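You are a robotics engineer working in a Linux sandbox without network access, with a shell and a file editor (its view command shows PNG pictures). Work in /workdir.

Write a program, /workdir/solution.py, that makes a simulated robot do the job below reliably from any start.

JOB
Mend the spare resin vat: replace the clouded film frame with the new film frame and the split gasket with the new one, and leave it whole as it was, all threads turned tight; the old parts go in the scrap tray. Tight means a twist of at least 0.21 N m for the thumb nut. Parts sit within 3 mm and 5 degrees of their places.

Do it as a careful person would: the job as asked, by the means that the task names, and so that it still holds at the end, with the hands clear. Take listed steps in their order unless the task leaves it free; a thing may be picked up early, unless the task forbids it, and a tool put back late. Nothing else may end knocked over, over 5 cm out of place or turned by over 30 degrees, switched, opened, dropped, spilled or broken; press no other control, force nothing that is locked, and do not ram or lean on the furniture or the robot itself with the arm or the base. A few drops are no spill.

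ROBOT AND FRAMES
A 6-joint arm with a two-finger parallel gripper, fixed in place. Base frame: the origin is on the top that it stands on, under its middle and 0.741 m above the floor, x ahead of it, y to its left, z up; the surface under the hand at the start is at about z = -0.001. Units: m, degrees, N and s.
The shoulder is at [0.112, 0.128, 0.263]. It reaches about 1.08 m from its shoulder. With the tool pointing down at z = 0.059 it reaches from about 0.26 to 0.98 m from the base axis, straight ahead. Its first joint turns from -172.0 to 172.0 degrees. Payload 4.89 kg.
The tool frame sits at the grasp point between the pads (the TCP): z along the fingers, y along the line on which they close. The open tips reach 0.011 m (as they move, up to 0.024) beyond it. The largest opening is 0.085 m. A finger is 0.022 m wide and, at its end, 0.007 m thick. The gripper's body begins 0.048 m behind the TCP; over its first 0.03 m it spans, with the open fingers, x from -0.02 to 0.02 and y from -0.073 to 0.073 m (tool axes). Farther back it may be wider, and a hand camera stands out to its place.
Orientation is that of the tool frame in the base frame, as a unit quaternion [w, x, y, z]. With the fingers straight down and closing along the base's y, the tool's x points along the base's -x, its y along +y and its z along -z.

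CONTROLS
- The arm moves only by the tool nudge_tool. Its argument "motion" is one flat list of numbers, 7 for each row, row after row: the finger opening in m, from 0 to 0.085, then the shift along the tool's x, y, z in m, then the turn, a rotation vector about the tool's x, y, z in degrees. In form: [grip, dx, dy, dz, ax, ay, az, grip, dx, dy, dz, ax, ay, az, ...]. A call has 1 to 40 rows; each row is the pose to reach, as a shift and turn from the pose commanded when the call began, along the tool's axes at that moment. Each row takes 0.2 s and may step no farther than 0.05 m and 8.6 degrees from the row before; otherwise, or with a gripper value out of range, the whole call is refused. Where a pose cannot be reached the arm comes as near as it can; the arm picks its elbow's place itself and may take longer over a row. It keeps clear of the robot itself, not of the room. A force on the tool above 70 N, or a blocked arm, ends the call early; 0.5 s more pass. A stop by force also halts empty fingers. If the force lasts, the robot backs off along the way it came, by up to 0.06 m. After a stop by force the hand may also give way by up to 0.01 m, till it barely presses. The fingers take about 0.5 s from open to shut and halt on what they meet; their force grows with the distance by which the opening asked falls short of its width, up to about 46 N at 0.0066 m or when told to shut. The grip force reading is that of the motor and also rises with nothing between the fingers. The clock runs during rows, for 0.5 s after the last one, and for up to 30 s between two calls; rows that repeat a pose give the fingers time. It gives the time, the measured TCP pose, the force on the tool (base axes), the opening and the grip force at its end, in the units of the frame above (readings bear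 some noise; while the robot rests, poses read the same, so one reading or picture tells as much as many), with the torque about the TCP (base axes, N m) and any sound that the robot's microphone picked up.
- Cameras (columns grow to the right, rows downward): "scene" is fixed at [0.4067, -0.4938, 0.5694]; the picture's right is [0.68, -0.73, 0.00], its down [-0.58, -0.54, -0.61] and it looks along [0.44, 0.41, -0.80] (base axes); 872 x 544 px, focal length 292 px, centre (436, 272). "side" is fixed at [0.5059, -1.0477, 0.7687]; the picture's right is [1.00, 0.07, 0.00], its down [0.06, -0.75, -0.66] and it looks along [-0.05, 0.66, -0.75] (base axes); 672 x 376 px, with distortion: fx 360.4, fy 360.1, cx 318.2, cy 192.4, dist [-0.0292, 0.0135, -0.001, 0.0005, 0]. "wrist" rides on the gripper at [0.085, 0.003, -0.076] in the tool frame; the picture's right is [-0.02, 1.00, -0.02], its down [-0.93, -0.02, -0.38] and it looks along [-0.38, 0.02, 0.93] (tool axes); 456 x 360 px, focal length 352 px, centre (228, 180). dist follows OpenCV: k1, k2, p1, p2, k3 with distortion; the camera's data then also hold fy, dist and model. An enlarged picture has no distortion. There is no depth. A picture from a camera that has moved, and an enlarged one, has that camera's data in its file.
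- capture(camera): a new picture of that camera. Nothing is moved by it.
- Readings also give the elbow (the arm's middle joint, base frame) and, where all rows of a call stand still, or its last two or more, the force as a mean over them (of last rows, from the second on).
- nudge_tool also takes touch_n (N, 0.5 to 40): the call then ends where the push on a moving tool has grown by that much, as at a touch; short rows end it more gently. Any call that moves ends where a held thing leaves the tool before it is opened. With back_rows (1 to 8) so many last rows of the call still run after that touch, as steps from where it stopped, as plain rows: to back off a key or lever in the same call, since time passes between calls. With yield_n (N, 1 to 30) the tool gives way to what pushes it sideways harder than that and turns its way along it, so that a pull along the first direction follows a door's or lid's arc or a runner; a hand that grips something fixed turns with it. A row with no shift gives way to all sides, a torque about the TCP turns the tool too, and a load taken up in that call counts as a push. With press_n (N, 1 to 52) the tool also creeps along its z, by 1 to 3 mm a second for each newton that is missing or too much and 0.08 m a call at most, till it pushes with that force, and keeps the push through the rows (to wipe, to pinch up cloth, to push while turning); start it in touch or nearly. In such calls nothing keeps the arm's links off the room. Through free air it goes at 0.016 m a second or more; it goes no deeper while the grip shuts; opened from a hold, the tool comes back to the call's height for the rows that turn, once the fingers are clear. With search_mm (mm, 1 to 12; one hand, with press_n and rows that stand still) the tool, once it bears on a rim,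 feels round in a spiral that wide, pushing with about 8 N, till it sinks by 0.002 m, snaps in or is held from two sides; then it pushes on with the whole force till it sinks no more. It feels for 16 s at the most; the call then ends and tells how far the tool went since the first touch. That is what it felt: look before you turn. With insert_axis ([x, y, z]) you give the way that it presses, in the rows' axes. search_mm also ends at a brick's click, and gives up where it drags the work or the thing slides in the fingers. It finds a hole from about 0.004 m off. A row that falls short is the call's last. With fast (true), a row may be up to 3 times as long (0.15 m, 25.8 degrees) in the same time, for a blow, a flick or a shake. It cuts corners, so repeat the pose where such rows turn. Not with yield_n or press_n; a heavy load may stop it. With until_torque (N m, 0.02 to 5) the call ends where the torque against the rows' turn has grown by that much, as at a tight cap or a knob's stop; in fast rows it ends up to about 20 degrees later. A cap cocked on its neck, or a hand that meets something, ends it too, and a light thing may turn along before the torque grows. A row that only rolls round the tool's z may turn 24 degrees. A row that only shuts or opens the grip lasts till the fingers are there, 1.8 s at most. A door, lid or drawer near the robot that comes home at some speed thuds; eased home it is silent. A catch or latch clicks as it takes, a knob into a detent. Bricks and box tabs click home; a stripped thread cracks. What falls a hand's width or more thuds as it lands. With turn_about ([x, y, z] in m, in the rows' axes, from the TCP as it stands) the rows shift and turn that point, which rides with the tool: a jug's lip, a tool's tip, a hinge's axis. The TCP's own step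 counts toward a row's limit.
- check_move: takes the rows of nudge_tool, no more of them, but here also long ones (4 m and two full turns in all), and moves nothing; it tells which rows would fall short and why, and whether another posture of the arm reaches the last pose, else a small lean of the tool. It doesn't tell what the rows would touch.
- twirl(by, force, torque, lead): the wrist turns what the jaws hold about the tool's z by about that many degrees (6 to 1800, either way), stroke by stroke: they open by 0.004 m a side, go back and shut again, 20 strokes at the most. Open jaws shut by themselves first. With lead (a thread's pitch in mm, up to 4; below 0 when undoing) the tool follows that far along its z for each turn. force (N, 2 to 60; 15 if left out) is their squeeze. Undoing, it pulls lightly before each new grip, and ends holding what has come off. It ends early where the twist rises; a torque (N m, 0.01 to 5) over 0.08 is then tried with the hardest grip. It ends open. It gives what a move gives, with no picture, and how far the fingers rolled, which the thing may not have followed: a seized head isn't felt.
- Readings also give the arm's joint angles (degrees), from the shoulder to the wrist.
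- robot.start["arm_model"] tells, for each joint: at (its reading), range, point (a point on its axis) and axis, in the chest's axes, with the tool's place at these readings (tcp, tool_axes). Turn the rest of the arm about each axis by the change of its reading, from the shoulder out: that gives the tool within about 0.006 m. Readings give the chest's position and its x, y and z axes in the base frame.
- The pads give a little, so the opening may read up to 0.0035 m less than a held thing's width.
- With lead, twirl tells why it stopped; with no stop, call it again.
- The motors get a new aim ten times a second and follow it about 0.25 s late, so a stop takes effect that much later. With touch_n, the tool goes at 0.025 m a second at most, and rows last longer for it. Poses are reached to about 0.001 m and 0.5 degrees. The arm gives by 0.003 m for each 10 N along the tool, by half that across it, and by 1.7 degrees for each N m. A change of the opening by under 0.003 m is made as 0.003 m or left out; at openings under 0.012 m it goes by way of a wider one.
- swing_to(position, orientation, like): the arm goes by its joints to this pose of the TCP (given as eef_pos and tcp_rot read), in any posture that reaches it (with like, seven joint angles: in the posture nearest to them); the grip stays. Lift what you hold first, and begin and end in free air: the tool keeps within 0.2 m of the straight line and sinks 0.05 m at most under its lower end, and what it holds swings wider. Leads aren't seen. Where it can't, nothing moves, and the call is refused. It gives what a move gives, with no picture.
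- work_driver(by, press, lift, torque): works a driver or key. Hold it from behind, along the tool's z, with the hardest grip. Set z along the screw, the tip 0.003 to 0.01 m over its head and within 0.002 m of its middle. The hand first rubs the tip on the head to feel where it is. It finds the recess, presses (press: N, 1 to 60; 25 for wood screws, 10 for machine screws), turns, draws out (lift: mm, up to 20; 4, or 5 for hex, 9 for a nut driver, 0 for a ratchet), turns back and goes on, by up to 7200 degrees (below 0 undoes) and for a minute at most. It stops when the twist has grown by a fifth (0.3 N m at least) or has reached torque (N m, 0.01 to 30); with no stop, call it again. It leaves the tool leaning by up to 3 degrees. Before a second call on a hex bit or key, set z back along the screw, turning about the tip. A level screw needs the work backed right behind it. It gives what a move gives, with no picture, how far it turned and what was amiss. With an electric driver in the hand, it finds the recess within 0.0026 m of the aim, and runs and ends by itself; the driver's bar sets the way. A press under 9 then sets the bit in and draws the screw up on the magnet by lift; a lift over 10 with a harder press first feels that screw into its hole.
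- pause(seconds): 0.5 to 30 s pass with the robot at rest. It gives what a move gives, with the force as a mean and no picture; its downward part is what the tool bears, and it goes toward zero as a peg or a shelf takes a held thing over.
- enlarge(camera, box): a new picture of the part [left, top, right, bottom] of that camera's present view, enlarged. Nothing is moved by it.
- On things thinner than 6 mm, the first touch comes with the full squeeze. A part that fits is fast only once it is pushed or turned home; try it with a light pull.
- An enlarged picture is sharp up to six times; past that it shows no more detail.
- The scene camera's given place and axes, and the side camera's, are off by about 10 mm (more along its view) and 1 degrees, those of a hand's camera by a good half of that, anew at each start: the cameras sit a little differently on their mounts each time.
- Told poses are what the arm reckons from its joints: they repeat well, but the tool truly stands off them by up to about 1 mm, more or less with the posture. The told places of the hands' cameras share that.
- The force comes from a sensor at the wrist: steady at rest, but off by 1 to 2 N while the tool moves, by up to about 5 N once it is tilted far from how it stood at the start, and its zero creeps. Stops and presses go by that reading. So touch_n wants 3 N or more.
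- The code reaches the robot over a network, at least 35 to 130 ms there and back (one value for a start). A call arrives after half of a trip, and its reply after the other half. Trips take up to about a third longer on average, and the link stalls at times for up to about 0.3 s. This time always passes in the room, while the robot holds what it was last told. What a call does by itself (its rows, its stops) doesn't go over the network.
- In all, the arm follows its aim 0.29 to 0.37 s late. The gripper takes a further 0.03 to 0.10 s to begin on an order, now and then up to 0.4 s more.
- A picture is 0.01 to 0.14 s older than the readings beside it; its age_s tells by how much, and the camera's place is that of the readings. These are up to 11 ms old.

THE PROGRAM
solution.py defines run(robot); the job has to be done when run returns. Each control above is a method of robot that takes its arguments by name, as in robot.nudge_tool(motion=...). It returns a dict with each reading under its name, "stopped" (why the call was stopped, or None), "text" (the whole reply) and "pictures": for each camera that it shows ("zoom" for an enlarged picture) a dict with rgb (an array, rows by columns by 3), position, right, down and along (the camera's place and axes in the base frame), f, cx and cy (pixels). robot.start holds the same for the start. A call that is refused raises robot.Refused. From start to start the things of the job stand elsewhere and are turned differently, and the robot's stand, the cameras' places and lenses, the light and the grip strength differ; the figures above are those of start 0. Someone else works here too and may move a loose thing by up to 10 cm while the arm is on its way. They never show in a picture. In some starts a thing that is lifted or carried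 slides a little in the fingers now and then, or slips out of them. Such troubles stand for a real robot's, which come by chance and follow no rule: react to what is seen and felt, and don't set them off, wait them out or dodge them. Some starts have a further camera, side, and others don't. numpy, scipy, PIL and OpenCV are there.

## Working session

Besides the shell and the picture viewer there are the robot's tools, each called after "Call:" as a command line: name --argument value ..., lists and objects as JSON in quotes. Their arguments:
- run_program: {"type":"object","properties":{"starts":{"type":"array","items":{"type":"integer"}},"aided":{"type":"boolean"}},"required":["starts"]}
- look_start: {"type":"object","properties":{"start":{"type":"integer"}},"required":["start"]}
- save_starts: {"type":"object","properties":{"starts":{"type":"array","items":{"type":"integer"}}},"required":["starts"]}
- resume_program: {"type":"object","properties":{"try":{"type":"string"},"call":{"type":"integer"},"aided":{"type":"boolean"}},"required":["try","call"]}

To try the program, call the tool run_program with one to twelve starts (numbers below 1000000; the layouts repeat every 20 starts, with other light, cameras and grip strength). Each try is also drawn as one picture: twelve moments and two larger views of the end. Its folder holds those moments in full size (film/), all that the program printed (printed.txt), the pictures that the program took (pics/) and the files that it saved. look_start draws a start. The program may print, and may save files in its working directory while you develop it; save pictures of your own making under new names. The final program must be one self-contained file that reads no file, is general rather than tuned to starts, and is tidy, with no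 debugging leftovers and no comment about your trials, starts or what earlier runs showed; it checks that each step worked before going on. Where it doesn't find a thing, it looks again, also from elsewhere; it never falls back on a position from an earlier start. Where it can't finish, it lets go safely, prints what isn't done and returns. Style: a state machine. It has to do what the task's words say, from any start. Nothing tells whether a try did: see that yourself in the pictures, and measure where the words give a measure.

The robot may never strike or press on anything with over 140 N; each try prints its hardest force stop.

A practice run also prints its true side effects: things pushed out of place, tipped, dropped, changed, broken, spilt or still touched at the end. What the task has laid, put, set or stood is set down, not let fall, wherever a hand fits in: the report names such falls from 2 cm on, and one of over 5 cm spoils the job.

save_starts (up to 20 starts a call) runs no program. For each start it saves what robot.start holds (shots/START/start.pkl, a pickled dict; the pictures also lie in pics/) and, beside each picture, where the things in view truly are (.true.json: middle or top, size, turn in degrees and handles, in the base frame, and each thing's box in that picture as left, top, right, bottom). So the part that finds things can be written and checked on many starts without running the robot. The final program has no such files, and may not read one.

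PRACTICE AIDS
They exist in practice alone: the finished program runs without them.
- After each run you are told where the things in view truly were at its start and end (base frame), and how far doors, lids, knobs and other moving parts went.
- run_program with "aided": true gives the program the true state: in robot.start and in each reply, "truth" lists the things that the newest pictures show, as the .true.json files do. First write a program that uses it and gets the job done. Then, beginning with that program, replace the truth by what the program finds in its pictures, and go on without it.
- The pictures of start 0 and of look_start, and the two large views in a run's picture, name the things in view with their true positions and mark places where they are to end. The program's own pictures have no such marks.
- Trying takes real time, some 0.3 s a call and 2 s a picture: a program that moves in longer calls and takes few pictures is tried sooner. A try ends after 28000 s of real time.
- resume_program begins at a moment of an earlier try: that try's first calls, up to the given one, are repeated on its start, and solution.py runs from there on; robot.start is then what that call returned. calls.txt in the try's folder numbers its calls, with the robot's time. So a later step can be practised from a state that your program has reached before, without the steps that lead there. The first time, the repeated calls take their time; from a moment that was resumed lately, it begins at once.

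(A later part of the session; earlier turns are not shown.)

```bash
cd /workdir && cat src/c_vision.py
```

```text
# ---------------------------------------------------------------------------- shapes

@dataclass
class Solid:
    """An upright box, or a disc if it has one half size only, with an optional window."""
    half: tuple
    heights: tuple
    centre: tuple = (0, 0)
    window: tuple = ()

    def depth(self, xy, hollow=True):
        """How far points lie inside the outline; negative outside."""
        xy = xy - np.array(self.centre)

        def inside(half):
            if len(half) == 1:
                return half[0] - np.linalg.norm(xy, axis=-1)
            return np.min(np.array(half) - np.abs(xy), axis=-1)
        return np.minimum(inside(self.half), -inside(self.window) if self.window and hollow else np.inf)

    def outline(self):
        """Rows of x, y and the outward normal along the outline."""
        rows = []
        for half, sign in ((self.half, 1), (self.window, -1)):
            if len(half) == 1:
                for angle in np.radians(np.arange(0, 360, 12 if half[0] > 0.006 else 45)):
                    normal = np.array([np.cos(angle), np.sin(angle)])
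                    rows.append((*(normal * half[0] + self.centre), *(sign * normal)))
            elif half:
                for normal in np.array([(1, 0), (-1, 0), (0, 1), (0, -1)]):
                    along = normal[::-1] * half
                    count = min(24, int(np.linalg.norm(along) / 0.002))
                    for t in (2 * np.arange(count) + 1 - count) / (count + 0.5):
                        rows.append((*(normal * half + t * along + self.centre), *(sign * normal)))
        return np.array(rows)


@dataclass
class Shape:
    """A thing at its nominal size, with its origin in the middle of its underside."""
    colour: str
    solids: list

    def __post_init__(self):
        rows = np.vstack([np.insert(solid.outline(), 2, z, axis=1)
                          for solid in self.solids for z in solid.heights])
        self.points = rows[:, :3]
        self.normals = np.insert(rows[:, 3:], 2, 0, axis=1)
        self.half = np.abs(self.points[:, :2]).max(axis=0)
        self.height = self.points[:, 2].max()
        self.face = self.solids[0].heights[1]
        self.round = len(self.solids[0].half) == 1

    def depth(self, xy, hollow=True):
        return np.max([solid.depth(xy, hollow) for solid in self.solids], axis=0)

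    def edges(self, eye):
        """The edge points that stand out when seen from a point, and their normals."""
        beside = self.points + 0.00005 * self.normals
        slope = (eye - beside)[:, :2] / (eye - beside)[:, 2:]
        seen = np.ones(len(beside), bool)
        for solid in self.solids:
            rise = np.linspace(*solid.heights, 7)[:, None, None] - beside[:, 2:]
            seen &= np.all(solid.depth(beside[:, :2] + rise * slope) < 0, axis=0)
        if self.colour == "black":
            seen |= (beside[:, 2] == self.face) & (self.depth(beside[:, :2]) < 0)
        return self.points[seen], self.normals[seen]


PLATE_HALF, WINDOW_HALF, PLATE_THICKNESS = (0.1017, 0.0517), (0.0618, 0.0378), 0.003
TAB_Y, TAB_HEIGHT, GASKET_TAB_X = 0.056, 0.021, 0.039
STUD_X, STUD_TOP, CARRIER_TOP, BODY_HEIGHT, WALL_Y = 0.089, 0.061, 0.01, 0.033, 0.0415
FEET = np.array([(x, y, 0) for x in (0.095, -0.095) for y in (0.049, -0.049)])


def plate(colour, tab_x):
    tabs = [Solid((0.014, 0.0025), (0, TAB_HEIGHT), (side * tab_x, side * TAB_Y)) for side in (1, -1)]
    return Shape(colour, [Solid(PLATE_HALF, (0, PLATE_THICKNESS), window=WINDOW_HALF)] + tabs)


NEW_FRAME, OLD_FRAME = plate("blue", 0), plate("grey", 0)
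NEW_GASKET, OLD_GASKET = plate("red", GASKET_TAB_X), plate("brown", GASKET_TAB_X)
COVER = Shape("red", [Solid((0.0693, 0.0452), (0.006, 0.009)), Solid((0.019, 0.007), (0.009, 0.026))])
NUT = Shape("yellow", [Solid((0.013,), (0.006, 0.018))])
BODY = Shape("black", [Solid((0.0698, 0.0458), (0, BODY_HEIGHT), window=WINDOW_HALF)]
             + [Solid((0.0163, 0.0125), (0, BODY_HEIGHT), (side * 0.0852, 0)) for side in (1, -1)])
CARRIER = Shape("grey", [Solid((0.1055, 0.0605), (0.004, CARRIER_TOP), window=(0.063, 0.0385))]
                + [Solid((0.003,), (CARRIER_TOP, STUD_TOP), (side * STUD_X, 0)) for side in (1, -1)])
TRAY = Shape("green", [Solid((0.128, 0.157), (0, 0.029))])
LEAFLET_WIDTH, LEAFLET_HEIGHT, LEAFLET_SLOPE = 0.42, 0.29, 0.55


# ---------------------------------------------------------------------------- vision

CONTRAST = {"red": (1, -1, 0), "yellow": (0.3, 0.7, -1), "blue": (-1, 0, 1),
            "green": (-0.5, 0, -0.5), "brown": (-0.2, -0.3, -0.5), "grey": (-0.33, -0.34, -0.33)}


class View:
    """A picture, balanced so that the table top is white, with the pose of its camera."""

    def __init__(self, picture):
        self.lens = np.array([[picture["f"], 0, picture["cx"] - 0.5],
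                              [0, picture.get("fy", picture["f"]), picture["cy"] - 0.5], [0, 0, 1]])
        self.frame = np.eye(4)
        self.frame[:3] = np.array([picture[key] for key in ("right", "down", "along", "position")]).T
        rgb = np.asarray(picture["rgb"], np.float32)
        if picture.get("dist") is not None:
            rgb = cv2.undistort(rgb, self.lens, np.asarray(picture["dist"], float))
        paleness = rgb.min(axis=2)
        pale = paleness >= 0.8 * np.percentile(paleness, 93)
        self.rgb = rgb / np.maximum(np.median(rgb[pale], axis=0), 1)
        self.valid = np.ones(paleness.shape, np.float32)

    def project(self, points, frame=None):
        rays = apply(inverse(self.frame if frame is None else frame), points) @ self.lens.T
        return np.where(rays[..., 2:] > 0.01, rays[..., :2] / np.maximum(rays[..., 2:], 0.01), -1e4)

    def hide(self, points):
        """Disregard the part of the picture that these points span."""
        pixels = self.project(points)
        pixels = np.round(pixels[np.abs(pixels).max(axis=1) < 1e4]).astype(np.int32)
        if len(pixels):
            cv2.fillConvexPoly(self.valid, cv2.convexHull(pixels), 0)

    def contrast(self, colour):
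        if colour == "black":
            return -0.3 * np.log(self.rgb[..., 0] + 0.1)
        return self.rgb @ np.array(CONTRAST[colour], np.float32)

    def mask(self, colour):
        r, g, b = np.moveaxis(cv2.GaussianBlur(self.rgb, (0, 0), 0.7), 2, 0)
        high, low = np.maximum(r, np.maximum(g, b)), np.minimum(r, np.minimum(g, b))
        return self.valid * {
            "red": lambda: (r - g > 0.22) & (r > 1.35 * g) | (r - g > 0.13) & (low > 0.7),
            "yellow": lambda: (g - b > 0.25) & (g > 1.5 * b) & (r > 0.95 * g) & (r < 1.5 * g),
            "blue": lambda: np.clip((b - r - 0.15) / 0.2, 0, 1),
            "green": lambda: (g - r > 0.05) & (g - b > 0.06) & (g > 1.2 * low),
            "brown": lambda: np.clip(3 - 4 * low, 0, 1) * (high - low < 0.45) * (g < r + 0.02),
            "black": lambda: np.clip(np.log(0.65 / (high + 0.01)) / 1.2, 0, 1),
            "pale": lambda: low,
            "gaudy": lambda: high - low > 0.22,
            "any": lambda: 1}[colour]()


def sample(image, pixels):
    pixels = pixels.astype(np.float32)
    return cv2.remap(image, pixels[..., 0], pixels[..., 1], cv2.INTER_LINEAR)


def grid(centre, radius, cell):
    """A level square of points round a centre; rows run along y and columns along x."""
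    steps = cell * np.arange(-int(radius / cell), int(radius / cell) + 1)
    return np.stack(np.meshgrid(steps, steps, [0.0]), axis=-1)[:, :, 0] + centre


def edge_field(image, knee):
    """Two layers that hold the direction of each edge, whichever side is the brighter."""
    dy, dx = np.gradient(cv2.GaussianBlur(image, (0, 0), 0.7))
    power = dx * dx + dy * dy + knee ** 2
    return [(dx * dx - dy * dy) / power, 2 * dx * dy / power]


def overhead(views, places, colour):
    """Layers that tell what the views show at these places."""
    total, count = 0, 1e-3
    for view in views:
        pixels = view.project(places)
        valid = sample(view.valid, pixels)
        if colour == "grey":
            valid = cv2.erode(valid, np.ones((7, 7)))
            layers = edge_field(sample(view.contrast(colour), pixels), 0.02)
        else:
            layers = [sample(view.mask(colour), pixels)]
        total, count = total + valid * np.array(layers), count + valid
    return total / count


def spot(shape, scale, views, centre, radius):
    """Likely level poses of a shape at the centre's height: (score, pose), the best first."""
    cell = 0.002 if shape.round or shape.colour == "grey" else 0.004
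    places = grid(centre, radius + scale * shape.half.max(), cell)
    layers = overhead(views, places + UP * scale * shape.face, shape.colour)
    patch = grid(np.zeros(3), scale * np.linalg.norm(shape.half) + 0.025, cell)
    yaws = [0] if shape.round else np.arange(0, 180, 2 if shape.colour == "grey" else 4)
    best, best_yaw = np.zeros(places.shape[:2]), np.zeros(places.shape[:2])
    for yaw in yaws:
        depth = shape.depth(apply(yawed(-yaw), patch)[..., :2] / scale)
        inside = np.clip(0.5 + depth / cell, 0, 1)
        if shape.colour == "grey":
            kernels = edge_field(inside, 0.15)
            kernels = np.array(kernels) / np.hypot(*kernels).sum()
        else:
            border = (depth < -0.004) & (depth > -0.02)
            kernels = [inside / inside.sum() - border / border.sum()]
        score = sum(cv2.filter2D(layer, -1, kernel.astype(np.float32), borderType=0)
                    for layer, kernel in zip(layers, kernels))
        best_yaw[score > best] = yaw
        best = np.maximum(best, score)
    peaks = (best > 0.15) & (best == ndimage.maximum_filter(best, int(2 * shape.half.min() / cell)))
    peaks &= np.abs(places - centre).max(axis=2) <= radius
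    found = [(best[at], level(places[at], best_yaw[at])) for at in zip(*np.nonzero(peaks))]
    return sorted(found, key=lambda candidate: -candidate[0])[:4]


def match_edges(shape, scale, frame, view, camera, reach):
    """Pair the shape's edge points with the best edge within reach pixels across the outline."""
    points, normals = shape.edges(apply(inverse(frame), camera[:3, 3]) / scale)

    def pixel(offset):
        return view.project(apply(frame, scale * (points + 0.001 * offset)), camera)
    at = pixel(0)
    along = unit(pixel(np.cross(UP, normals)) - at + 1e-9)
    across = along[:, ::-1] * (-1, 1)
    steps = np.arange(-reach - 1.5, reach + 1.6, 0.5)
    track = at[:, None] + steps[:, None] * across[:, None]
    image = view.contrast(shape.colour)
    profile = np.mean([sample(image, track + k * along[:, None]) for k in (-2, -1, 0, 1, 2)], axis=0)
    fall = profile[:, :-4] + profile[:, 1:-3] - profile[:, 3:-1] - profile[:, 4:]
    steps = steps[2:-2]
    if shape.colour == "grey":
        fall = np.abs(fall)
    before, middle, after = fall[:, :-2], fall[:, 1:-1], fall[:, 2:]
    merit = middle * (middle >= before) * (middle >= after) / (1 + (steps[1:-1] / reach) ** 2)
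    pick = np.arange(len(at)), merit.argmax(axis=1)
    bend = np.maximum(2 * middle[pick] - before[pick] - after[pick], 1e-6)
    offset = steps[1:-1][pick[1]] + 0.25 * (after[pick] - before[pick]) / bend
    shown = sample(view.valid, track).min(axis=1) > 0.99
    good = shown & (merit[pick] > 0.07)
    return points[good], (at + offset[:, None] * across)[good], across[good], shown


def fit(shape, scale, frame, views, free=(), reaches=(10, 6, 3, 2)):
    """Pull a shape's outline onto the edges in the views.

    Its level place and yaw always move; free may add "height", "tilt", "scale", "sides" for
    length and width apart, and "mount" for the error in the cameras' pose. Returns the pose, the
    scale along each axis, that error, and the share of the outline which lies on edges.
    """
    tilt, mount = 5 * ("tilt" in free), "mount" in free
    spread = np.array([0.02, 0.02, 0.01 * ("height" in free), tilt, tilt, 10 * (not shape.round),
                       0.05 * ("scale" in free)] + [0.006 * mount] * 3 + [0.8 * mount] * 3
                      + [0.1 * ("sides" in free)] * 2 + [0])

    def unpack(state):
        change = state * spread
        return (pose(change[:3]) @ frame @ pose(turn=change[3:6]),
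                scale + change[6] + change[13:], pose(change[7:10], change[10:13]))

    def misses(state):
        place, size, error = unpack(state)
        return np.concatenate([
            np.sum((view.project(apply(place, size * points), view.frame @ error) - edges) * across, 1)
            for view, (points, edges, across, _) in zip(views, matches)])

    state, active = np.zeros(len(spread)), np.eye(len(spread))[spread > 0]
    for reach in reaches:
        place, size, error = unpack(state)
        matches = [match_edges(shape, size, place, view, view.frame @ error, reach) for view in views]
        for tolerance in (reach, reach / 2, reach / 4, reach / 4):
            miss = misses(state)
            slope = np.array([(misses(state + 1e-4 * axis) - miss) / 1e-4 for axis in active])
            weighted = slope / (1 + (miss / tolerance) ** 2)
            state -= active.T @ np.linalg.solve(weighted @ slope.T + np.eye(len(active)),
                                                weighted @ miss + active @ state)
    shown = np.concatenate([match[3] for match in matches])
    support = np.sum(np.abs(misses(state)) < 1.2) / max(shown.sum(), 0.5 * len(shown) / len(views))
    return (*unpack(state), support)


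def triangulate(views):
    """The places of small marks that two of the views share."""
    marks, places = [], [np.zeros((0, 3))]
    for view in views:
        grey = np.clip(200 * view.rgb.mean(axis=2), 0, 255).astype(np.uint8)
        keys, looks = cv2.SIFT_create(contrastThreshold=0.03).detectAndCompute(grey, np.uint8(view.valid))
        if len(keys) > 5:
            marks.append((view, np.array([key.pt for key in keys]), looks))
    for (one, spots, looks), (other, other_spots, other_looks) in itertools.combinations(marks, 2):
        pairs = cv2.BFMatcher(crossCheck=True).match(looks, other_looks)
        a, b = spots[[p.queryIdx for p in pairs]], other_spots[[p.trainIdx for p in pairs]]
        found = cv2.triangulatePoints(*[v.lens @ inverse(v.frame)[:3] for v in (one, other)], a.T, b.T)
        found = (found[:3] / found[3]).T
        miss = np.linalg.norm([one.project(found) - a, other.project(found) - b], axis=2).max(axis=0)
        places.append(found[(miss < 1) & [p.distance < 250 for p in pairs]])
    return np.vstack(places)


def leaning_card(points, table, viewer):
    """Points all over the leaflet, a card that leans away from the viewer, from marks on it."""
    count, card = 15, np.zeros((0, 3))
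    for yaw in range(0, 360, 2):
        frame = level((*viewer[:2], table), yaw)
        along, away, height = apply(inverse(frame), points).T
        foot = away - LEAFLET_SLOPE * height
        near = (np.abs(foot - np.arange(0.08, 0.6, 0.004)[:, None]) < 0.008)
        on = near[near.sum(axis=1).argmax()]
        if on.sum() > count:
            count, (left, right) = on.sum(), np.percentile(along[on], (2, 98))
            unseen = np.clip(LEAFLET_WIDTH - (right - left), 0.03, 0.15)
            card = lattice(np.arange(left - unseen, right + unseen, 0.01), [np.median(foot[on])],
                           np.arange(0, LEAFLET_HEIGHT, 0.01))
            card = apply(frame, card + card[:, 2:] * (0, LEAFLET_SLOPE, 0))
    return card
```

```bash
cd /workdir && cat devsrc/wrap.py build.py lg; sed -n 1,200p dev.py | grep -n "^def "
```

```text
# ===== development wrapper (not part of the final program)
import pickle, base64, time, traceback, io
np.set_printoptions(suppress=True, precision=4, linewidth=200)
_L = open('log.txt', 'w', buffering=1); _T = {}; _S = {'n': CALL0, 'clock': 0}
def log(*a): print(f"[{_S['n']} {_S['clock']:.0f}s]", *a, file=_L)
def _p(f): return None if f is None else f"({f[0,3]*1000:.1f},{f[1,3]*1000:.1f},{f[2,3]*1000:.1f} y{yaw_of(f):.1f} t{min(tilt_of(f),180-tilt_of(f)):.1f})"
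class Spy:
    def __init__(s, r): s._r = r; s.start = r.start; s.Refused = r.Refused
    def __getattr__(s, k):
        f = getattr(s._r, k)
        def g(**kw):
            _S['n'] += 1
            try: r = f(**kw)
            except s._r.Refused as e: log('REFUSED', k, e); raise
            _S['clock'] = r.get('clock', _S['clock'])
            if r.get('truth') and k == 'capture':
                for n in {t['name'] for t in r['truth']}: _T[n] = [t for t in r['truth'] if t['name'] == n]
            if k in ('nudge_tool', 'pause'):
                o = {a: b for a, b in kw.items() if a not in ('motion', 'insert_axis')}
                extra = [l for l in r['text'].split('\n') if l.split(':')[0] not in ('clock','eef_pos','tcp_rot','contact_force','mean force','wrist_torque','width','grip_force','joint angles','elbow','chest position','chest axes') and not l.startswith(('stopped', 'joints allow'))]
                log('    .', k[0], len(kw.get('motion', ())) // 7, o or '', r['eef_pos'], 'j6', r['joint angles'][-1], 'F', r.get('mean force', r['contact_force']), 'T', r['wrist_torque'], 'w', r['width'], (r['stopped'] or '')[:70], ' '.join(extra)[:200])
            if k == 'check_move' and r.get('would fall short'): log('    short', str(r['would fall short'])[:160])
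            return r
        return g
_N = {'carrier': 'vat carrier', 'clouded frame': 'clouded film frame', 'new frame': 'new film frame'}
def _err(b, part):
    ts = [t for t in _T.get(_N.get(part.name, part.name), []) if 'centre' in t]
    if not ts: return ''
    c = apply(part.place, (0, 0, b.scale * part.shape.height / 2)); t = min(ts, key=lambda t: np.linalg.norm(c - t['centre']))
    return f"ERR {((c - t['centre']) * 1000).round(1)} yaw {wrap(yaw_of(part.place) - t['yaw'], 180):.1f} truetilt {t['tilt']}"
def _hook(cls, name, after=None, before=None):
    f = getattr(cls, name) if isinstance(cls, type) else globals()[name]
    def g(*a, **k):
        if before: before(*a)
        try: r = f(*a, **k)
        except Setback as e:
            if cls is Job: log('SETBACK', name, e); _S.setdefault('sb', []).append(f"{_S['n']}:{str(e)[:50]}")
            raise
        if after: after(r, *a)
        return r
    g.__name__ = name
    if isinstance(cls, type): setattr(cls, name, g)
    else: globals()[name] = g
_CL = {c.__name__: c for c in (Job, Arm, Bench, Hand, Part, Shape, Solid, View)}
_SH = {k: v for k, v in list(globals().items()) if isinstance(v, Shape)}
class _P(pickle.Pickler):
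    def persistent_id(s, o):
        if isinstance(o, Spy): return 'robot'
        if isinstance(o, type) and _CL.get(o.__name__) is o: return o.__name__
        if isinstance(o, Shape): return [k for k, v in _SH.items() if v is o][0]
def _state(job, *a):
    log('STATE', job.states[job.state][0]); _P(open(f"state_{_S['n']}.pkl", 'wb')).dump(job)
for _n in ('survey', 'take_off', 'free_vat', 'scrap', 'put_on', 'screw_on', 'return_vat', 'inspect'):
    if hasattr(Job, _n): _hook(Job, _n, before=_state)
_hook(Job, 'recover', before=lambda *a: log('RECOVER'))
_hook(Bench, 'find', lambda r, b, p: log(' found', p.name, _p(p.place), _err(b, p)))
_hook(Bench, 'find_tray', lambda r, b: log(' tray', _p(b.tray), _T.get('scrap tray')))
_hook(Bench, 'survey', lambda r, b: log(' survey s', round(b.scale, 4), 'table', round(b.table, 4), 'E', _p(b.mount_error), 'leaflet', len(b.leaflet) and b.leaflet.mean(0), [(t['centre'], t['size']) for t in _T.get('leaflet', [])], [(t['size'], t['foot_top_z']) for t in _T.get('new gasket', [])], *[f"\n      {p.name} {_p(p.place)} {_err(b, p)}" for p in (b.carrier, b.cover, *b.spares)]))
_hook(Hand, 'plan', lambda r, h, p, *a: log(' plan', p.name, 'grip', _p(r[0]), 'goal', _p(r[1]), 'strain', [round(h.arm.strain(x @ r[0]), 2) for x in (p.place, r[1])]))
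_hook(Hand, 'lower', lambda r, h, g: log(' lowered', h.held.name, round(r * 1000, 1)))
_hook(Hand, 'swing', lambda r, h: log(' swing', r))
_hook(None, 'fit', lambda r, sh, s, f, vs, *a: log('   fit', sh.colour, len(vs), _p(r[0]), 'scale', r[1][:2], 'sup', round(r[3], 2)))
_hook(None, 'spot', lambda r, sh, *a: log('   spot', sh.colour, [(round(float(x), 2), _p(f)) for x, f in r[:2]]))
_match = Bench.match
def _m(b, part, views, radius, heights, free=()):
    r = _match(b, part, views, radius, heights, free)
    ts = [t for t in _T.get(_N.get(part.name, part.name), []) if 'centre' in t]
    c = apply(part.place, (0, 0, b.scale * part.shape.height / 2)); t = min(ts, key=lambda t: np.linalg.norm(c - t['centre'])) if ts else None
    pickle.dump(dict(i=b.parts.index(part), places=[p.place for p in b.parts], stack=[b.parts.index(p) for p in b.stack], scale=b.scale, table=b.table, radius=radius, heights=heights, free=free, truth=t,
        views=[(v.rgb.astype(np.float16), v.valid.astype(np.uint8), v.frame, v.lens) for v in views]), open(f"case_{_S['n']}.pkl", 'wb'))
    if CHEAT and t and not free and np.linalg.norm(c - t['centre']) < 0.02 and (r is None or np.linalg.norm((apply(r, (0, 0, b.scale * part.shape.height / 2)) - t['centre'])[:2]) > 0.004):
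        log('CHEAT', part.name); _S.setdefault('sb', []).append(f"{_S['n']}:CHEAT {part.name}")
        return pose((t['centre'] - c) * [1, 1, 0]) @ part.place @ yawed(0 if part.shape.round else wrap(t['yaw'] - yaw_of(part.place), 180))
    return r
Bench.match = _m
def run(robot):
    spy = Spy(robot)
    class U(pickle.Unpickler):
        def persistent_load(s, k): return spy if k == 'robot' else _CL.get(k) or _SH[k]
    try:
        job = U(io.BytesIO(base64.b64decode(RESUME))).load() if RESUME else Job(spy)
        if STOP: job.states = job.states[:STOP]
        EXTRA(job)
    except Exception:
        log(traceback.format_exc()); print(traceback.format_exc()[-400:])
    print(_S.get('sb', ''))
"""build.py final | build.py [stop=N] [resume=runs/X/state_N.pkl] [extra=file]"""
import sys,glob,base64,zlib
a=dict(x.split('=') for x in sys.argv[1:] if '=' in x)
s=''.join(open(f).read() for f in sorted(glob.glob('/workdir/src/*.py')))
if 'final' not in sys.argv:
    r=a.get('resume'); n=int(r.split('_')[-1][:-4]) if r else 0
    s+=f"\n\nSTOP={a.get('stop',0)}; CALL0={n}; CHEAT={a.get('cheat',0)}\nRESUME={base64.b64encode(open(r,'rb').read()) if r else None!r}\n"
    s+=open(a['extra']).read() if 'extra' in a else "def EXTRA(job): job.run()\n"
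    s+=open('/workdir/devsrc/wrap.py').read()
open('/workdir/solution.py','w').write(s); compile(s,'solution.py','exec'); print(len(s.split('\n')),'lines')
#!/bin/bash
# lg run from to [grep]
awk -v a=$2 -v b=$3 '{ if (match($0,/^\[[0-9]+/)) n=substr($0,2,RLENGTH-1)+0; if (n>=a && n<=b) print }' runs/$1/log.txt | grep -E "${4:-.}" | sed 's/stopped in row \([0-9]*\): the force on the tool changed.*/TOUCH r\1/; s/  */ /g' | cut -c1-${W:-210}
5:def load(f):
7:def layout(n):
16:def draw(v,items,k=3,crop=True):
25:def sheet(ims,cols,out='/workdir/tmp/m.png'):
29:def hide_fingers(v):
35:def sides(shape,s,f,vs,reach=4):
46:def true_s(T): return (T['new gasket']['size'][0]+T['vat carrier']['size'][0]+T['dust cover']['size'][0]+T['vat carrier']['size'][1]+T['new gasket']['size'][1])/(.203+.2107+.1376+.1207+.117)
50:def state(f):
55:def states(run): return sorted(glob.glob(f'/workdir/runs/{run}/state_*.pkl'),key=lambda f:int(f.split('_')[-1][:-4]))
56:def wrists(run,E=None):
61:def case(f):
69:def cases(pat): return sorted(glob.glob(f'/workdir/runs/{pat}/case_*.pkl'),key=lambda f:(f.split('/')[-2],int(f.split('_')[-1][:-4])))
70:def cerr(b,part,place,t):
73:def plan_view(b,extra=(),k=4):
```

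```bash
cd /workdir && python3 build.py && nproc
```

```text
1493 lines
2
```

Call:
run_program --starts '[2,3,6,9,10,11,13,15,36,17,19]' --aided true

```text
start 2: the program ran to its end; ended at 802 s after 613 calls; force stops 0; side effects: none; picture: runs/029_start2/film.png
truly, at the start (base frame, m): vat carrier middle [0.287, 0.6, 0.025], turned -99.0 degrees; new film frame middle [0.339, 0.765, 0.004], turned -111.0 degrees; new gasket middle [0.479, 0.71, 0.004], turned -111.0 degrees; vat body middle [0.287, 0.6, 0.027], turned -99.0 degrees; dust cover middle [0.287, 0.599, 0.051], turned -99.0 degrees; thumb nut middle [0.301, 0.686, 0.054], turned -99.0 degrees; thumb nut middle [0.273, 0.512, 0.052], turned 57.0 degrees; clouded film frame middle [0.287, 0.6, 0.016], turned -99.0 degrees; split gasket middle [0.287, 0.6, 0.019], turned -99.0 degrees; scrap tray top [0.051, 0.353, -0.002], turned -139.0 degrees; leaflet middle [0.44, 0.318, 0.118], turned -123.0 degrees; scrap tray middle [0.051, 0.353, 0.01], turned -139.0 degrees
truly, at the end (base frame, m): vat carrier middle [0.284, 0.599, 0.024], turned -98.0 degrees; new film frame middle [0.285, 0.599, 0.015], turned -98.0 degrees; new gasket middle [0.285, 0.6, 0.017], turned -98.0 degrees; vat body middle [0.285, 0.599, 0.026], turned -98.0 degrees; dust cover middle [0.285, 0.6, 0.049], turned -98.0 degrees; thumb nut middle [0.296, 0.687, 0.051], turned -66.0 degrees; thumb nut middle [0.272, 0.512, 0.051], turned 136.0 degrees; clouded film frame middle [0.096, 0.3, 0.008], turned 42.0 degrees; split gasket middle [0.013, 0.393, 0.008], turned -138.0 degrees; scrap tray top [0.051, 0.352, -0.002], turned -139.0 degrees; leaflet middle [0.44, 0.318, 0.118], turned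 -123.0 degrees; scrap tray middle [0.051, 0.352, 0.01], turned -139.0 degrees
The vat is mended.

start 3: the program ran to its end; ended at 921 s after 582 calls; force stops 0; side effects: none; picture: runs/029_start3/film.png
truly, at the start (base frame, m): vat carrier middle [0.518, 0.028, 0.03], turned 10.0 degrees; new film frame middle [0.372, 0.051, 0.009], turned 3.0 degrees; new gasket middle [0.363, 0.201, 0.009], turned 3.0 degrees; vat body middle [0.518, 0.028, 0.032], turned 10.0 degrees; dust cover middle [0.518, 0.028, 0.056], turned 10.0 degrees; thumb nut middle [0.428, 0.013, 0.06], turned 167.0 degrees; thumb nut middle [0.608, 0.044, 0.059], turned -29.0 degrees; clouded film frame middle [0.518, 0.028, 0.02], turned 10.0 degrees; split gasket middle [0.518, 0.028, 0.023], turned 10.0 degrees; scrap tray top [0.879, 0.179, 0.002], turned 4.0 degrees; leaflet middle [0.431, 0.396, 0.138], turned -2.0 degrees
truly, at the end (base frame, m): vat carrier middle [0.518, 0.027, 0.029], turned 8.0 degrees; new film frame middle [0.519, 0.027, 0.019], turned 8.0 degrees; new gasket middle [0.519, 0.027, 0.022], turned 8.0 degrees; vat body middle [0.518, 0.027, 0.031], turned 9.0 degrees; dust cover middle [0.519, 0.027, 0.055], turned 8.0 degrees; thumb nut middle [0.428, 0.014, 0.057], turned -3.0 degrees; thumb nut middle [0.608, 0.041, 0.057], turned -180.0 degrees; clouded film frame middle [0.886, 0.116, 0.012], turned 4.0 degrees; split gasket middle [0.875, 0.242, 0.012], turned 4.0 degrees; scrap tray top [0.879, 0.179, 0.002], turned 4.0 degrees; leaflet middle [0.431, 0.396, 0.138], turned -2.0 degrees
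The vat is mended.

start 6: the program ran to its end; ended at 864 s after 564 calls; force stops 0; side effects: none; picture: runs/029_start6/film.png
truly, at the start (base frame, m): vat carrier middle [0.633, 0.363, 0.023], turned -137.0 degrees; new film frame middle [0.853, 0.51, 0.003], turned -170.0 degrees; new gasket middle [0.878, 0.362, 0.003], turned -170.0 degrees; vat body middle [0.633, 0.363, 0.025], turned -137.0 degrees; dust cover middle [0.633, 0.363, 0.048], turned -137.0 degrees; thumb nut middle [0.698, 0.424, 0.05], turned -137.0 degrees; thumb nut middle [0.569, 0.301, 0.05], turned -5.0 degrees; clouded film frame middle [0.633, 0.363, 0.013], turned -137.0 degrees; split gasket middle [0.633, 0.363, 0.016], turned -137.0 degrees; scrap tray top [0.252, 0.314, -0.004], turned 177.0 degrees; scrap tray middle [0.252, 0.314, 0.007], turned 177.0 degrees; leaflet middle [0.682, 0.086, 0.123], turned -152.0 degrees
truly, at the end (base frame, m): vat carrier middle [0.632, 0.363, 0.023], turned -137.0 degrees; new film frame middle [0.633, 0.364, 0.013], turned -137.0 degrees; new gasket middle [0.633, 0.363, 0.016], turned -137.0 degrees; vat body middle [0.632, 0.364, 0.025], turned -137.0 degrees; dust cover middle [0.633, 0.364, 0.048], turned -137.0 degrees; thumb nut middle [0.697, 0.424, 0.05], turned -126.0 degrees; thumb nut middle [0.567, 0.302, 0.05], turned 37.0 degrees; clouded film frame middle [0.248, 0.245, 0.007], turned -3.0 degrees; split gasket middle [0.254, 0.368, 0.007], turned 177.0 degrees; scrap tray top [0.252, 0.314, -0.004], turned 177.0 degrees; leaflet middle [0.682, 0.086, 0.123], turned -152.0 degrees; scrap tray middle [0.252, 0.314, 0.007], turned 177.0 degrees
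The vat is mended.

start 9: the program ran to its end; ended at 828 s after 560 calls; force stops 0; side effects: none; picture: runs/029_start9/film.png
truly, at the start (base frame, m): vat carrier middle [0.768, 0.007, 0.023], turned 154.0 degrees; new film frame middle [0.884, -0.065, 0.003], turned 162.0 degrees; new gasket middle [0.856, -0.204, 0.003], turned 172.0 degrees; vat body middle [0.768, 0.007, 0.025], turned 154.0 degrees; dust cover middle [0.767, 0.007, 0.048], turned 154.0 degrees; thumb nut middle [0.845, -0.031, 0.05], turned -60.0 degrees; thumb nut middle [0.689, 0.045, 0.05], turned 75.0 degrees; clouded film frame middle [0.768, 0.007, 0.014], turned 154.0 degrees; split gasket middle [0.768, 0.007, 0.017], turned 154.0 degrees; scrap tray top [0.397, -0.065, -0.004], turned -98.0 degrees; scrap tray middle [0.397, -0.065, 0.007], turned -98.0 degrees; leaflet middle [0.489, -0.38, 0.128], turned -164.0 degrees
truly, at the end (base frame, m): vat carrier middle [0.766, 0.007, 0.022], turned 154.0 degrees; new film frame middle [0.767, 0.007, 0.013], turned 154.0 degrees; new gasket middle [0.766, 0.008, 0.016], turned 154.0 degrees; vat body middle [0.766, 0.008, 0.024], turned 153.0 degrees; dust cover middle [0.767, 0.007, 0.047], turned 154.0 degrees; thumb nut middle [0.844, -0.031, 0.049], turned -93.0 degrees; thumb nut middle [0.689, 0.046, 0.049], turned 48.0 degrees; clouded film frame middle [0.453, -0.083, 0.006], turned -97.0 degrees; split gasket middle [0.335, -0.058, 0.006], turned 83.0 degrees; scrap tray top [0.396, -0.065, -0.004], turned -98.0 degrees; scrap tray middle [0.396, -0.065, 0.007], turned -98.0 degrees
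The vat is mended.

start 10: the program ran to its end; ended at 835 s after 536 calls; force stops 0; side effects: none; picture: runs/029_start10/film.png
truly, at the start (base frame, m): vat carrier middle [0.589, 0.155, 0.028], turned 39.0 degrees; new film frame middle [0.348, 0.106, 0.008], turned 25.0 degrees; new gasket middle [0.285, 0.242, 0.008], turned 25.0 degrees; vat body middle [0.589, 0.155, 0.03], turned 39.0 degrees; dust cover middle [0.589, 0.155, 0.054], turned 39.0 degrees; thumb nut middle [0.52, 0.099, 0.056], turned 39.0 degrees; thumb nut middle [0.659, 0.211, 0.056], turned -10.0 degrees; clouded film frame middle [0.589, 0.155, 0.019], turned 39.0 degrees; split gasket middle [0.589, 0.155, 0.022], turned 39.0 degrees; scrap tray top [0.841, 0.317, 0.002], turned 11.0 degrees
truly, at the end (base frame, m): vat carrier middle [0.588, 0.153, 0.028], turned 38.0 degrees; new film frame middle [0.589, 0.153, 0.019], turned 38.0 degrees; new gasket middle [0.588, 0.152, 0.022], turned 38.0 degrees; vat body middle [0.588, 0.153, 0.03], turned 38.0 degrees; dust cover middle [0.588, 0.153, 0.054], turned 38.0 degrees; thumb nut middle [0.517, 0.098, 0.056], turned -57.0 degrees; thumb nut middle [0.658, 0.207, 0.056], turned -89.0 degrees; clouded film frame middle [0.854, 0.257, 0.012], turned -169.0 degrees; split gasket middle [0.831, 0.378, 0.012], turned 11.0 degrees; scrap tray top [0.841, 0.317, 0.002], turned 11.0 degrees; scrap tray middle [0.841, 0.317, 0.012], turned 11.0 degrees; leaflet middle [0.52, 0.593, 0.135], turned 15.0 degrees
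The vat is mended.

start 11: the program ran to its end; ended at 639 s after 473 calls; force stops 0; side effects: none; picture: runs/029_start11/film.png
truly, at the start (base frame, m): vat carrier middle [0.324, 0.08, 0.039], turned -28.0 degrees; new film frame middle [0.312, 0.129, 0.01], turned 10.0 degrees; new gasket middle [0.287, 0.276, 0.01], turned 9.0 degrees; vat body middle [0.324, 0.08, 0.043], turned -27.0 degrees; dust cover middle [0.325, 0.081, 0.067], turned -28.0 degrees; thumb nut middle [0.242, 0.125, 0.066], turned 35.0 degrees; thumb nut middle [0.404, 0.039, 0.072], turned -28.0 degrees; clouded film frame middle [0.324, 0.079, 0.031], turned -27.0 degrees; split gasket middle [0.324, 0.079, 0.034], turned -27.0 degrees; scrap tray top [0.817, 0.278, 0.003], turned -5.0 degrees; scrap tray middle [0.817, 0.278, 0.014], turned -5.0 degrees; leaflet middle [0.43, 0.535, 0.141], turned 10.0 degrees
truly, at the end (base frame, m): vat carrier middle [0.553, 0.115, 0.032], turned -29.0 degrees; new film frame middle [0.437, 0.15, 0.01], turned 65.0 degrees; new gasket middle [0.284, 0.28, 0.01], turned 14.0 degrees; vat body middle [-0.084, 0.285, 0.016], turned -49.0 degrees; dust cover middle [0.047, 0.375, 0.012], turned -8.0 degrees; thumb nut middle [0.506, 0.024, 0.008], turned -73.0 degrees; thumb nut middle [0.695, 0.058, 0.008], turned 114.0 degrees; clouded film frame middle [0.823, 0.343, 0.014], turned 175.0 degrees; split gasket middle [0.813, 0.216, 0.014], turned -5.0 degrees; scrap tray top [0.817, 0.278, 0.003], turned -5.0 degrees; scrap tray middle [0.817, 0.278, 0.014], turned -5.0 degrees; leaflet middle [0.436, 0.541, 0.141], turned 9.0 degrees
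Stopped: the fingers did not get the carrier. Not done: free the new parts, fit the new frame, fit the new gasket, fit the body, tighten the first nut, tighten the second nut, put the vat back, fit the cover.
['423:the fingers did not get the carrier', '435:the fingers did not get the carrier', '447:the fingers did not get the carrier', '459:the fingers did not get the carrier', '471:the fingers did not get the carrier']

start 13: the program ran to its end; ended at 842 s after 564 calls; force stops 0; side effects: none; picture: runs/029_start13/film.png
truly, at the start (base frame, m): vat carrier middle [0.16, -0.665, 0.029], turned 119.0 degrees; new film frame middle [0.239, -0.873, 0.009], turned 99.0 degrees; new gasket middle [0.091, -0.895, 0.009], turned 99.0 degrees; vat body middle [0.16, -0.665, 0.031], turned 119.0 degrees; dust cover middle [0.16, -0.665, 0.054], turned 119.0 degrees; thumb nut middle [0.204, -0.742, 0.057], turned 108.0 degrees; thumb nut middle [0.117, -0.587, 0.057], turned 155.0 degrees; clouded film frame middle [0.16, -0.665, 0.02], turned 119.0 degrees; split gasket middle [0.16, -0.665, 0.022], turned 119.0 degrees; scrap tray top [0.182, -0.282, 0.003], turned 99.0 degrees; scrap tray middle [0.182, -0.282, 0.014], turned 99.0 degrees; leaflet middle [-0.127, -0.573, 0.133], turned 98.0 degrees
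truly, at the end (base frame, m): vat carrier middle [0.16, -0.664, 0.029], turned 118.0 degrees; new film frame middle [0.16, -0.665, 0.02], turned 118.0 degrees; new gasket middle [0.159, -0.665, 0.022], turned 118.0 degrees; vat body middle [0.16, -0.664, 0.031], turned 119.0 degrees; dust cover middle [0.159, -0.665, 0.054], turned 119.0 degrees; thumb nut middle [0.202, -0.743, 0.056], turned -178.0 degrees; thumb nut middle [0.118, -0.586, 0.056], turned -144.0 degrees; clouded film frame middle [0.121, -0.291, 0.013], turned -82.0 degrees; split gasket middle [0.243, -0.273, 0.013], turned 98.0 degrees; scrap tray top [0.182, -0.282, 0.003], turned 99.0 degrees; leaflet middle [-0.127, -0.573, 0.133], turned 98.0 degrees
The vat is mended.

start 15: the program ran to its end; ended at 905 s after 643 calls; force stops 0; side effects: none; picture: runs/029_start15/film.png
truly, at the start (base frame, m): vat carrier middle [0.359, -0.758, 0.037], turned 94.0 degrees; new film frame middle [0.3, -0.806, 0.008], turned 99.0 degrees; new gasket middle [0.152, -0.83, 0.008], turned 99.0 degrees; vat body middle [0.359, -0.759, 0.041], turned 94.0 degrees; dust cover middle [0.359, -0.757, 0.066], turned 94.0 degrees; thumb nut middle [0.366, -0.851, 0.076], turned 24.0 degrees; thumb nut middle [0.353, -0.661, 0.06], turned -178.0 degrees; clouded film frame middle [0.359, -0.76, 0.028], turned 94.0 degrees; split gasket middle [0.359, -0.759, 0.031], turned 94.0 degrees; scrap tray top [0.262, -0.444, 0.001], turned -56.0 degrees; scrap tray middle [0.262, -0.444, 0.012], turned -56.0 degrees
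truly, at the end (base frame, m): vat carrier middle [0.361, -0.756, 0.029], turned 93.0 degrees; new film frame middle [0.36, -0.755, 0.019], turned 93.0 degrees; new gasket middle [0.36, -0.756, 0.022], turned 92.0 degrees; vat body middle [0.36, -0.757, 0.032], turned 92.0 degrees; dust cover middle [0.36, -0.756, 0.057], turned 93.0 degrees; thumb nut middle [0.365, -0.851, 0.059], turned -150.0 degrees; thumb nut middle [0.356, -0.66, 0.059], turned -69.0 degrees; clouded film frame middle [0.317, -0.408, 0.012], turned 124.0 degrees; split gasket middle [0.208, -0.481, 0.012], turned 124.0 degrees; scrap tray top [0.262, -0.444, 0.001], turned -56.0 degrees; scrap tray middle [0.262, -0.444, 0.012], turned -56.0 degrees
The vat is mended.
['346:the new frame does not go into its seat']

start 36: the program ran to its end; ended at 947 s after 679 calls; force stops 2, the hardest at 70 N; side effects: none; picture: runs/029_start36/film.png
truly, at the start (base frame, m): vat carrier middle [0.11, 0.731, 0.031], turned -121.0 degrees; new film frame middle [0.262, 0.953, 0.01], turned -133.0 degrees; new gasket middle [0.372, 0.851, 0.01], turned -133.0 degrees; vat body middle [0.11, 0.731, 0.034], turned -121.0 degrees; dust cover middle [0.11, 0.731, 0.059], turned -121.0 degrees; thumb nut middle [0.16, 0.812, 0.062], turned -142.0 degrees; thumb nut middle [0.061, 0.649, 0.061], turned -121.0 degrees; clouded film frame middle [0.11, 0.731, 0.021], turned -121.0 degrees; split gasket middle [0.11, 0.731, 0.024], turned -121.0 degrees; scrap tray top [0.002, 0.372, 0.003], turned -127.0 degrees; scrap tray middle [0.002, 0.372, 0.014], turned -127.0 degrees
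truly, at the end (base frame, m): vat carrier middle [0.11, 0.731, 0.031], turned -121.0 degrees; new film frame middle [0.11, 0.731, 0.021], turned 59.0 degrees; new gasket middle [0.11, 0.732, 0.024], turned 59.0 degrees; vat body middle [0.11, 0.731, 0.033], turned -121.0 degrees; dust cover middle [0.109, 0.731, 0.059], turned -121.0 degrees; thumb nut middle [0.159, 0.812, 0.061], turned 143.0 degrees; thumb nut middle [0.061, 0.649, 0.061], turned 131.0 degrees; clouded film frame middle [0.057, 0.329, 0.014], turned -127.0 degrees; split gasket middle [-0.047, 0.408, 0.014], turned -127.0 degrees; scrap tray top [0.002, 0.372, 0.003], turned -127.0 degrees; leaflet middle [0.435, 0.549, 0.133], turned -121.0 degrees; scrap tray middle [0.002, 0.372, 0.014], turned -127.0 degrees
The vat is mended.
['398:the fingers did not get the new frame', '428:the fingers met something on their way to the new ']

start 17: the program ran to its end; ended at 833 s after 524 calls; force stops 0; side effects: none; picture: runs/029_start17/film.png
truly, at the start (base frame, m): vat carrier middle [0.621, 0.143, 0.022], turned -159.0 degrees; new film frame middle [0.894, 0.155, 0.002], turned -173.0 degrees; new gasket middle [0.914, 0.007, 0.002], turned -173.0 degrees; vat body middle [0.621, 0.143, 0.025], turned -159.0 degrees; dust cover middle [0.621, 0.143, 0.049], turned -159.0 degrees; thumb nut middle [0.707, 0.176, 0.053], turned 116.0 degrees; thumb nut middle [0.534, 0.11, 0.053], turned 126.0 degrees; clouded film frame middle [0.621, 0.143, 0.013], turned -159.0 degrees; split gasket middle [0.621, 0.143, 0.016], turned -159.0 degrees; scrap tray top [0.299, 0.159, -0.005], turned 169.0 degrees; leaflet middle [0.45, -0.172, 0.12], turned 167.0 degrees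; scrap tray middle [0.299, 0.159, 0.006], turned 169.0 degrees
truly, at the end (base frame, m): vat carrier middle [0.622, 0.143, 0.022], turned -160.0 degrees; new film frame middle [0.622, 0.142, 0.013], turned -160.0 degrees; new gasket middle [0.621, 0.142, 0.016], turned -160.0 degrees; vat body middle [0.623, 0.143, 0.024], turned -160.0 degrees; dust cover middle [0.623, 0.142, 0.049], turned -160.0 degrees; thumb nut middle [0.709, 0.175, 0.051], turned 95.0 degrees; thumb nut middle [0.534, 0.11, 0.051], turned 95.0 degrees; clouded film frame middle [0.31, 0.223, 0.006], turned 169.0 degrees; split gasket middle [0.287, 0.098, 0.006], turned 169.0 degrees; scrap tray top [0.299, 0.159, -0.005], turned 169.0 degrees; leaflet middle [0.45, -0.172, 0.12], turned 167.0 degrees; scrap tray middle [0.299, 0.159, 0.006], turned 169.0 degrees
The vat is mended.

start 19: the program ran to its end; ended at 832 s after 534 calls; force stops 0; side effects: none; picture: runs/029_start19/film.png
truly, at the start (base frame, m): vat carrier middle [0.395, -0.533, 0.028], turned 103.0 degrees; new film frame middle [0.443, -0.802, 0.008], turned 91.0 degrees; new gasket middle [0.293, -0.805, 0.008], turned 91.0 degrees; vat body middle [0.395, -0.533, 0.03], turned 103.0 degrees; dust cover middle [0.395, -0.533, 0.054], turned 103.0 degrees; thumb nut middle [0.416, -0.621, 0.057], turned 175.0 degrees; thumb nut middle [0.373, -0.444, 0.057], turned 30.0 degrees; clouded film frame middle [0.395, -0.533, 0.018], turned 103.0 degrees; split gasket middle [0.395, -0.533, 0.021], turned 103.0 degrees; scrap tray top [0.244, -0.228, 0.001], turned 101.0 degrees; leaflet middle [-0.044, -0.56, 0.13], turned 96.0 degrees; scrap tray middle [0.244, -0.228, 0.011],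 turned 101.0 degrees
truly, at the end (base frame, m): vat carrier middle [0.395, -0.531, 0.028], turned 102.0 degrees; new film frame middle [0.395, -0.531, 0.018], turned 102.0 degrees; new gasket middle [0.395, -0.53, 0.021], turned 102.0 degrees; vat body middle [0.396, -0.531, 0.03], turned 103.0 degrees; dust cover middle [0.396, -0.531, 0.054], turned 103.0 degrees; thumb nut middle [0.415, -0.62, 0.056], turned 155.0 degrees; thumb nut middle [0.376, -0.442, 0.056], turned -41.0 degrees; clouded film frame middle [0.183, -0.238, 0.011], turned 101.0 degrees; split gasket middle [0.305, -0.216, 0.011], turned 101.0 degrees; scrap tray top [0.244, -0.228, 0.001], turned 101.0 degrees; scrap tray middle [0.244, -0.228, 0.011], turned 101.0 degrees
The vat is mended.
```

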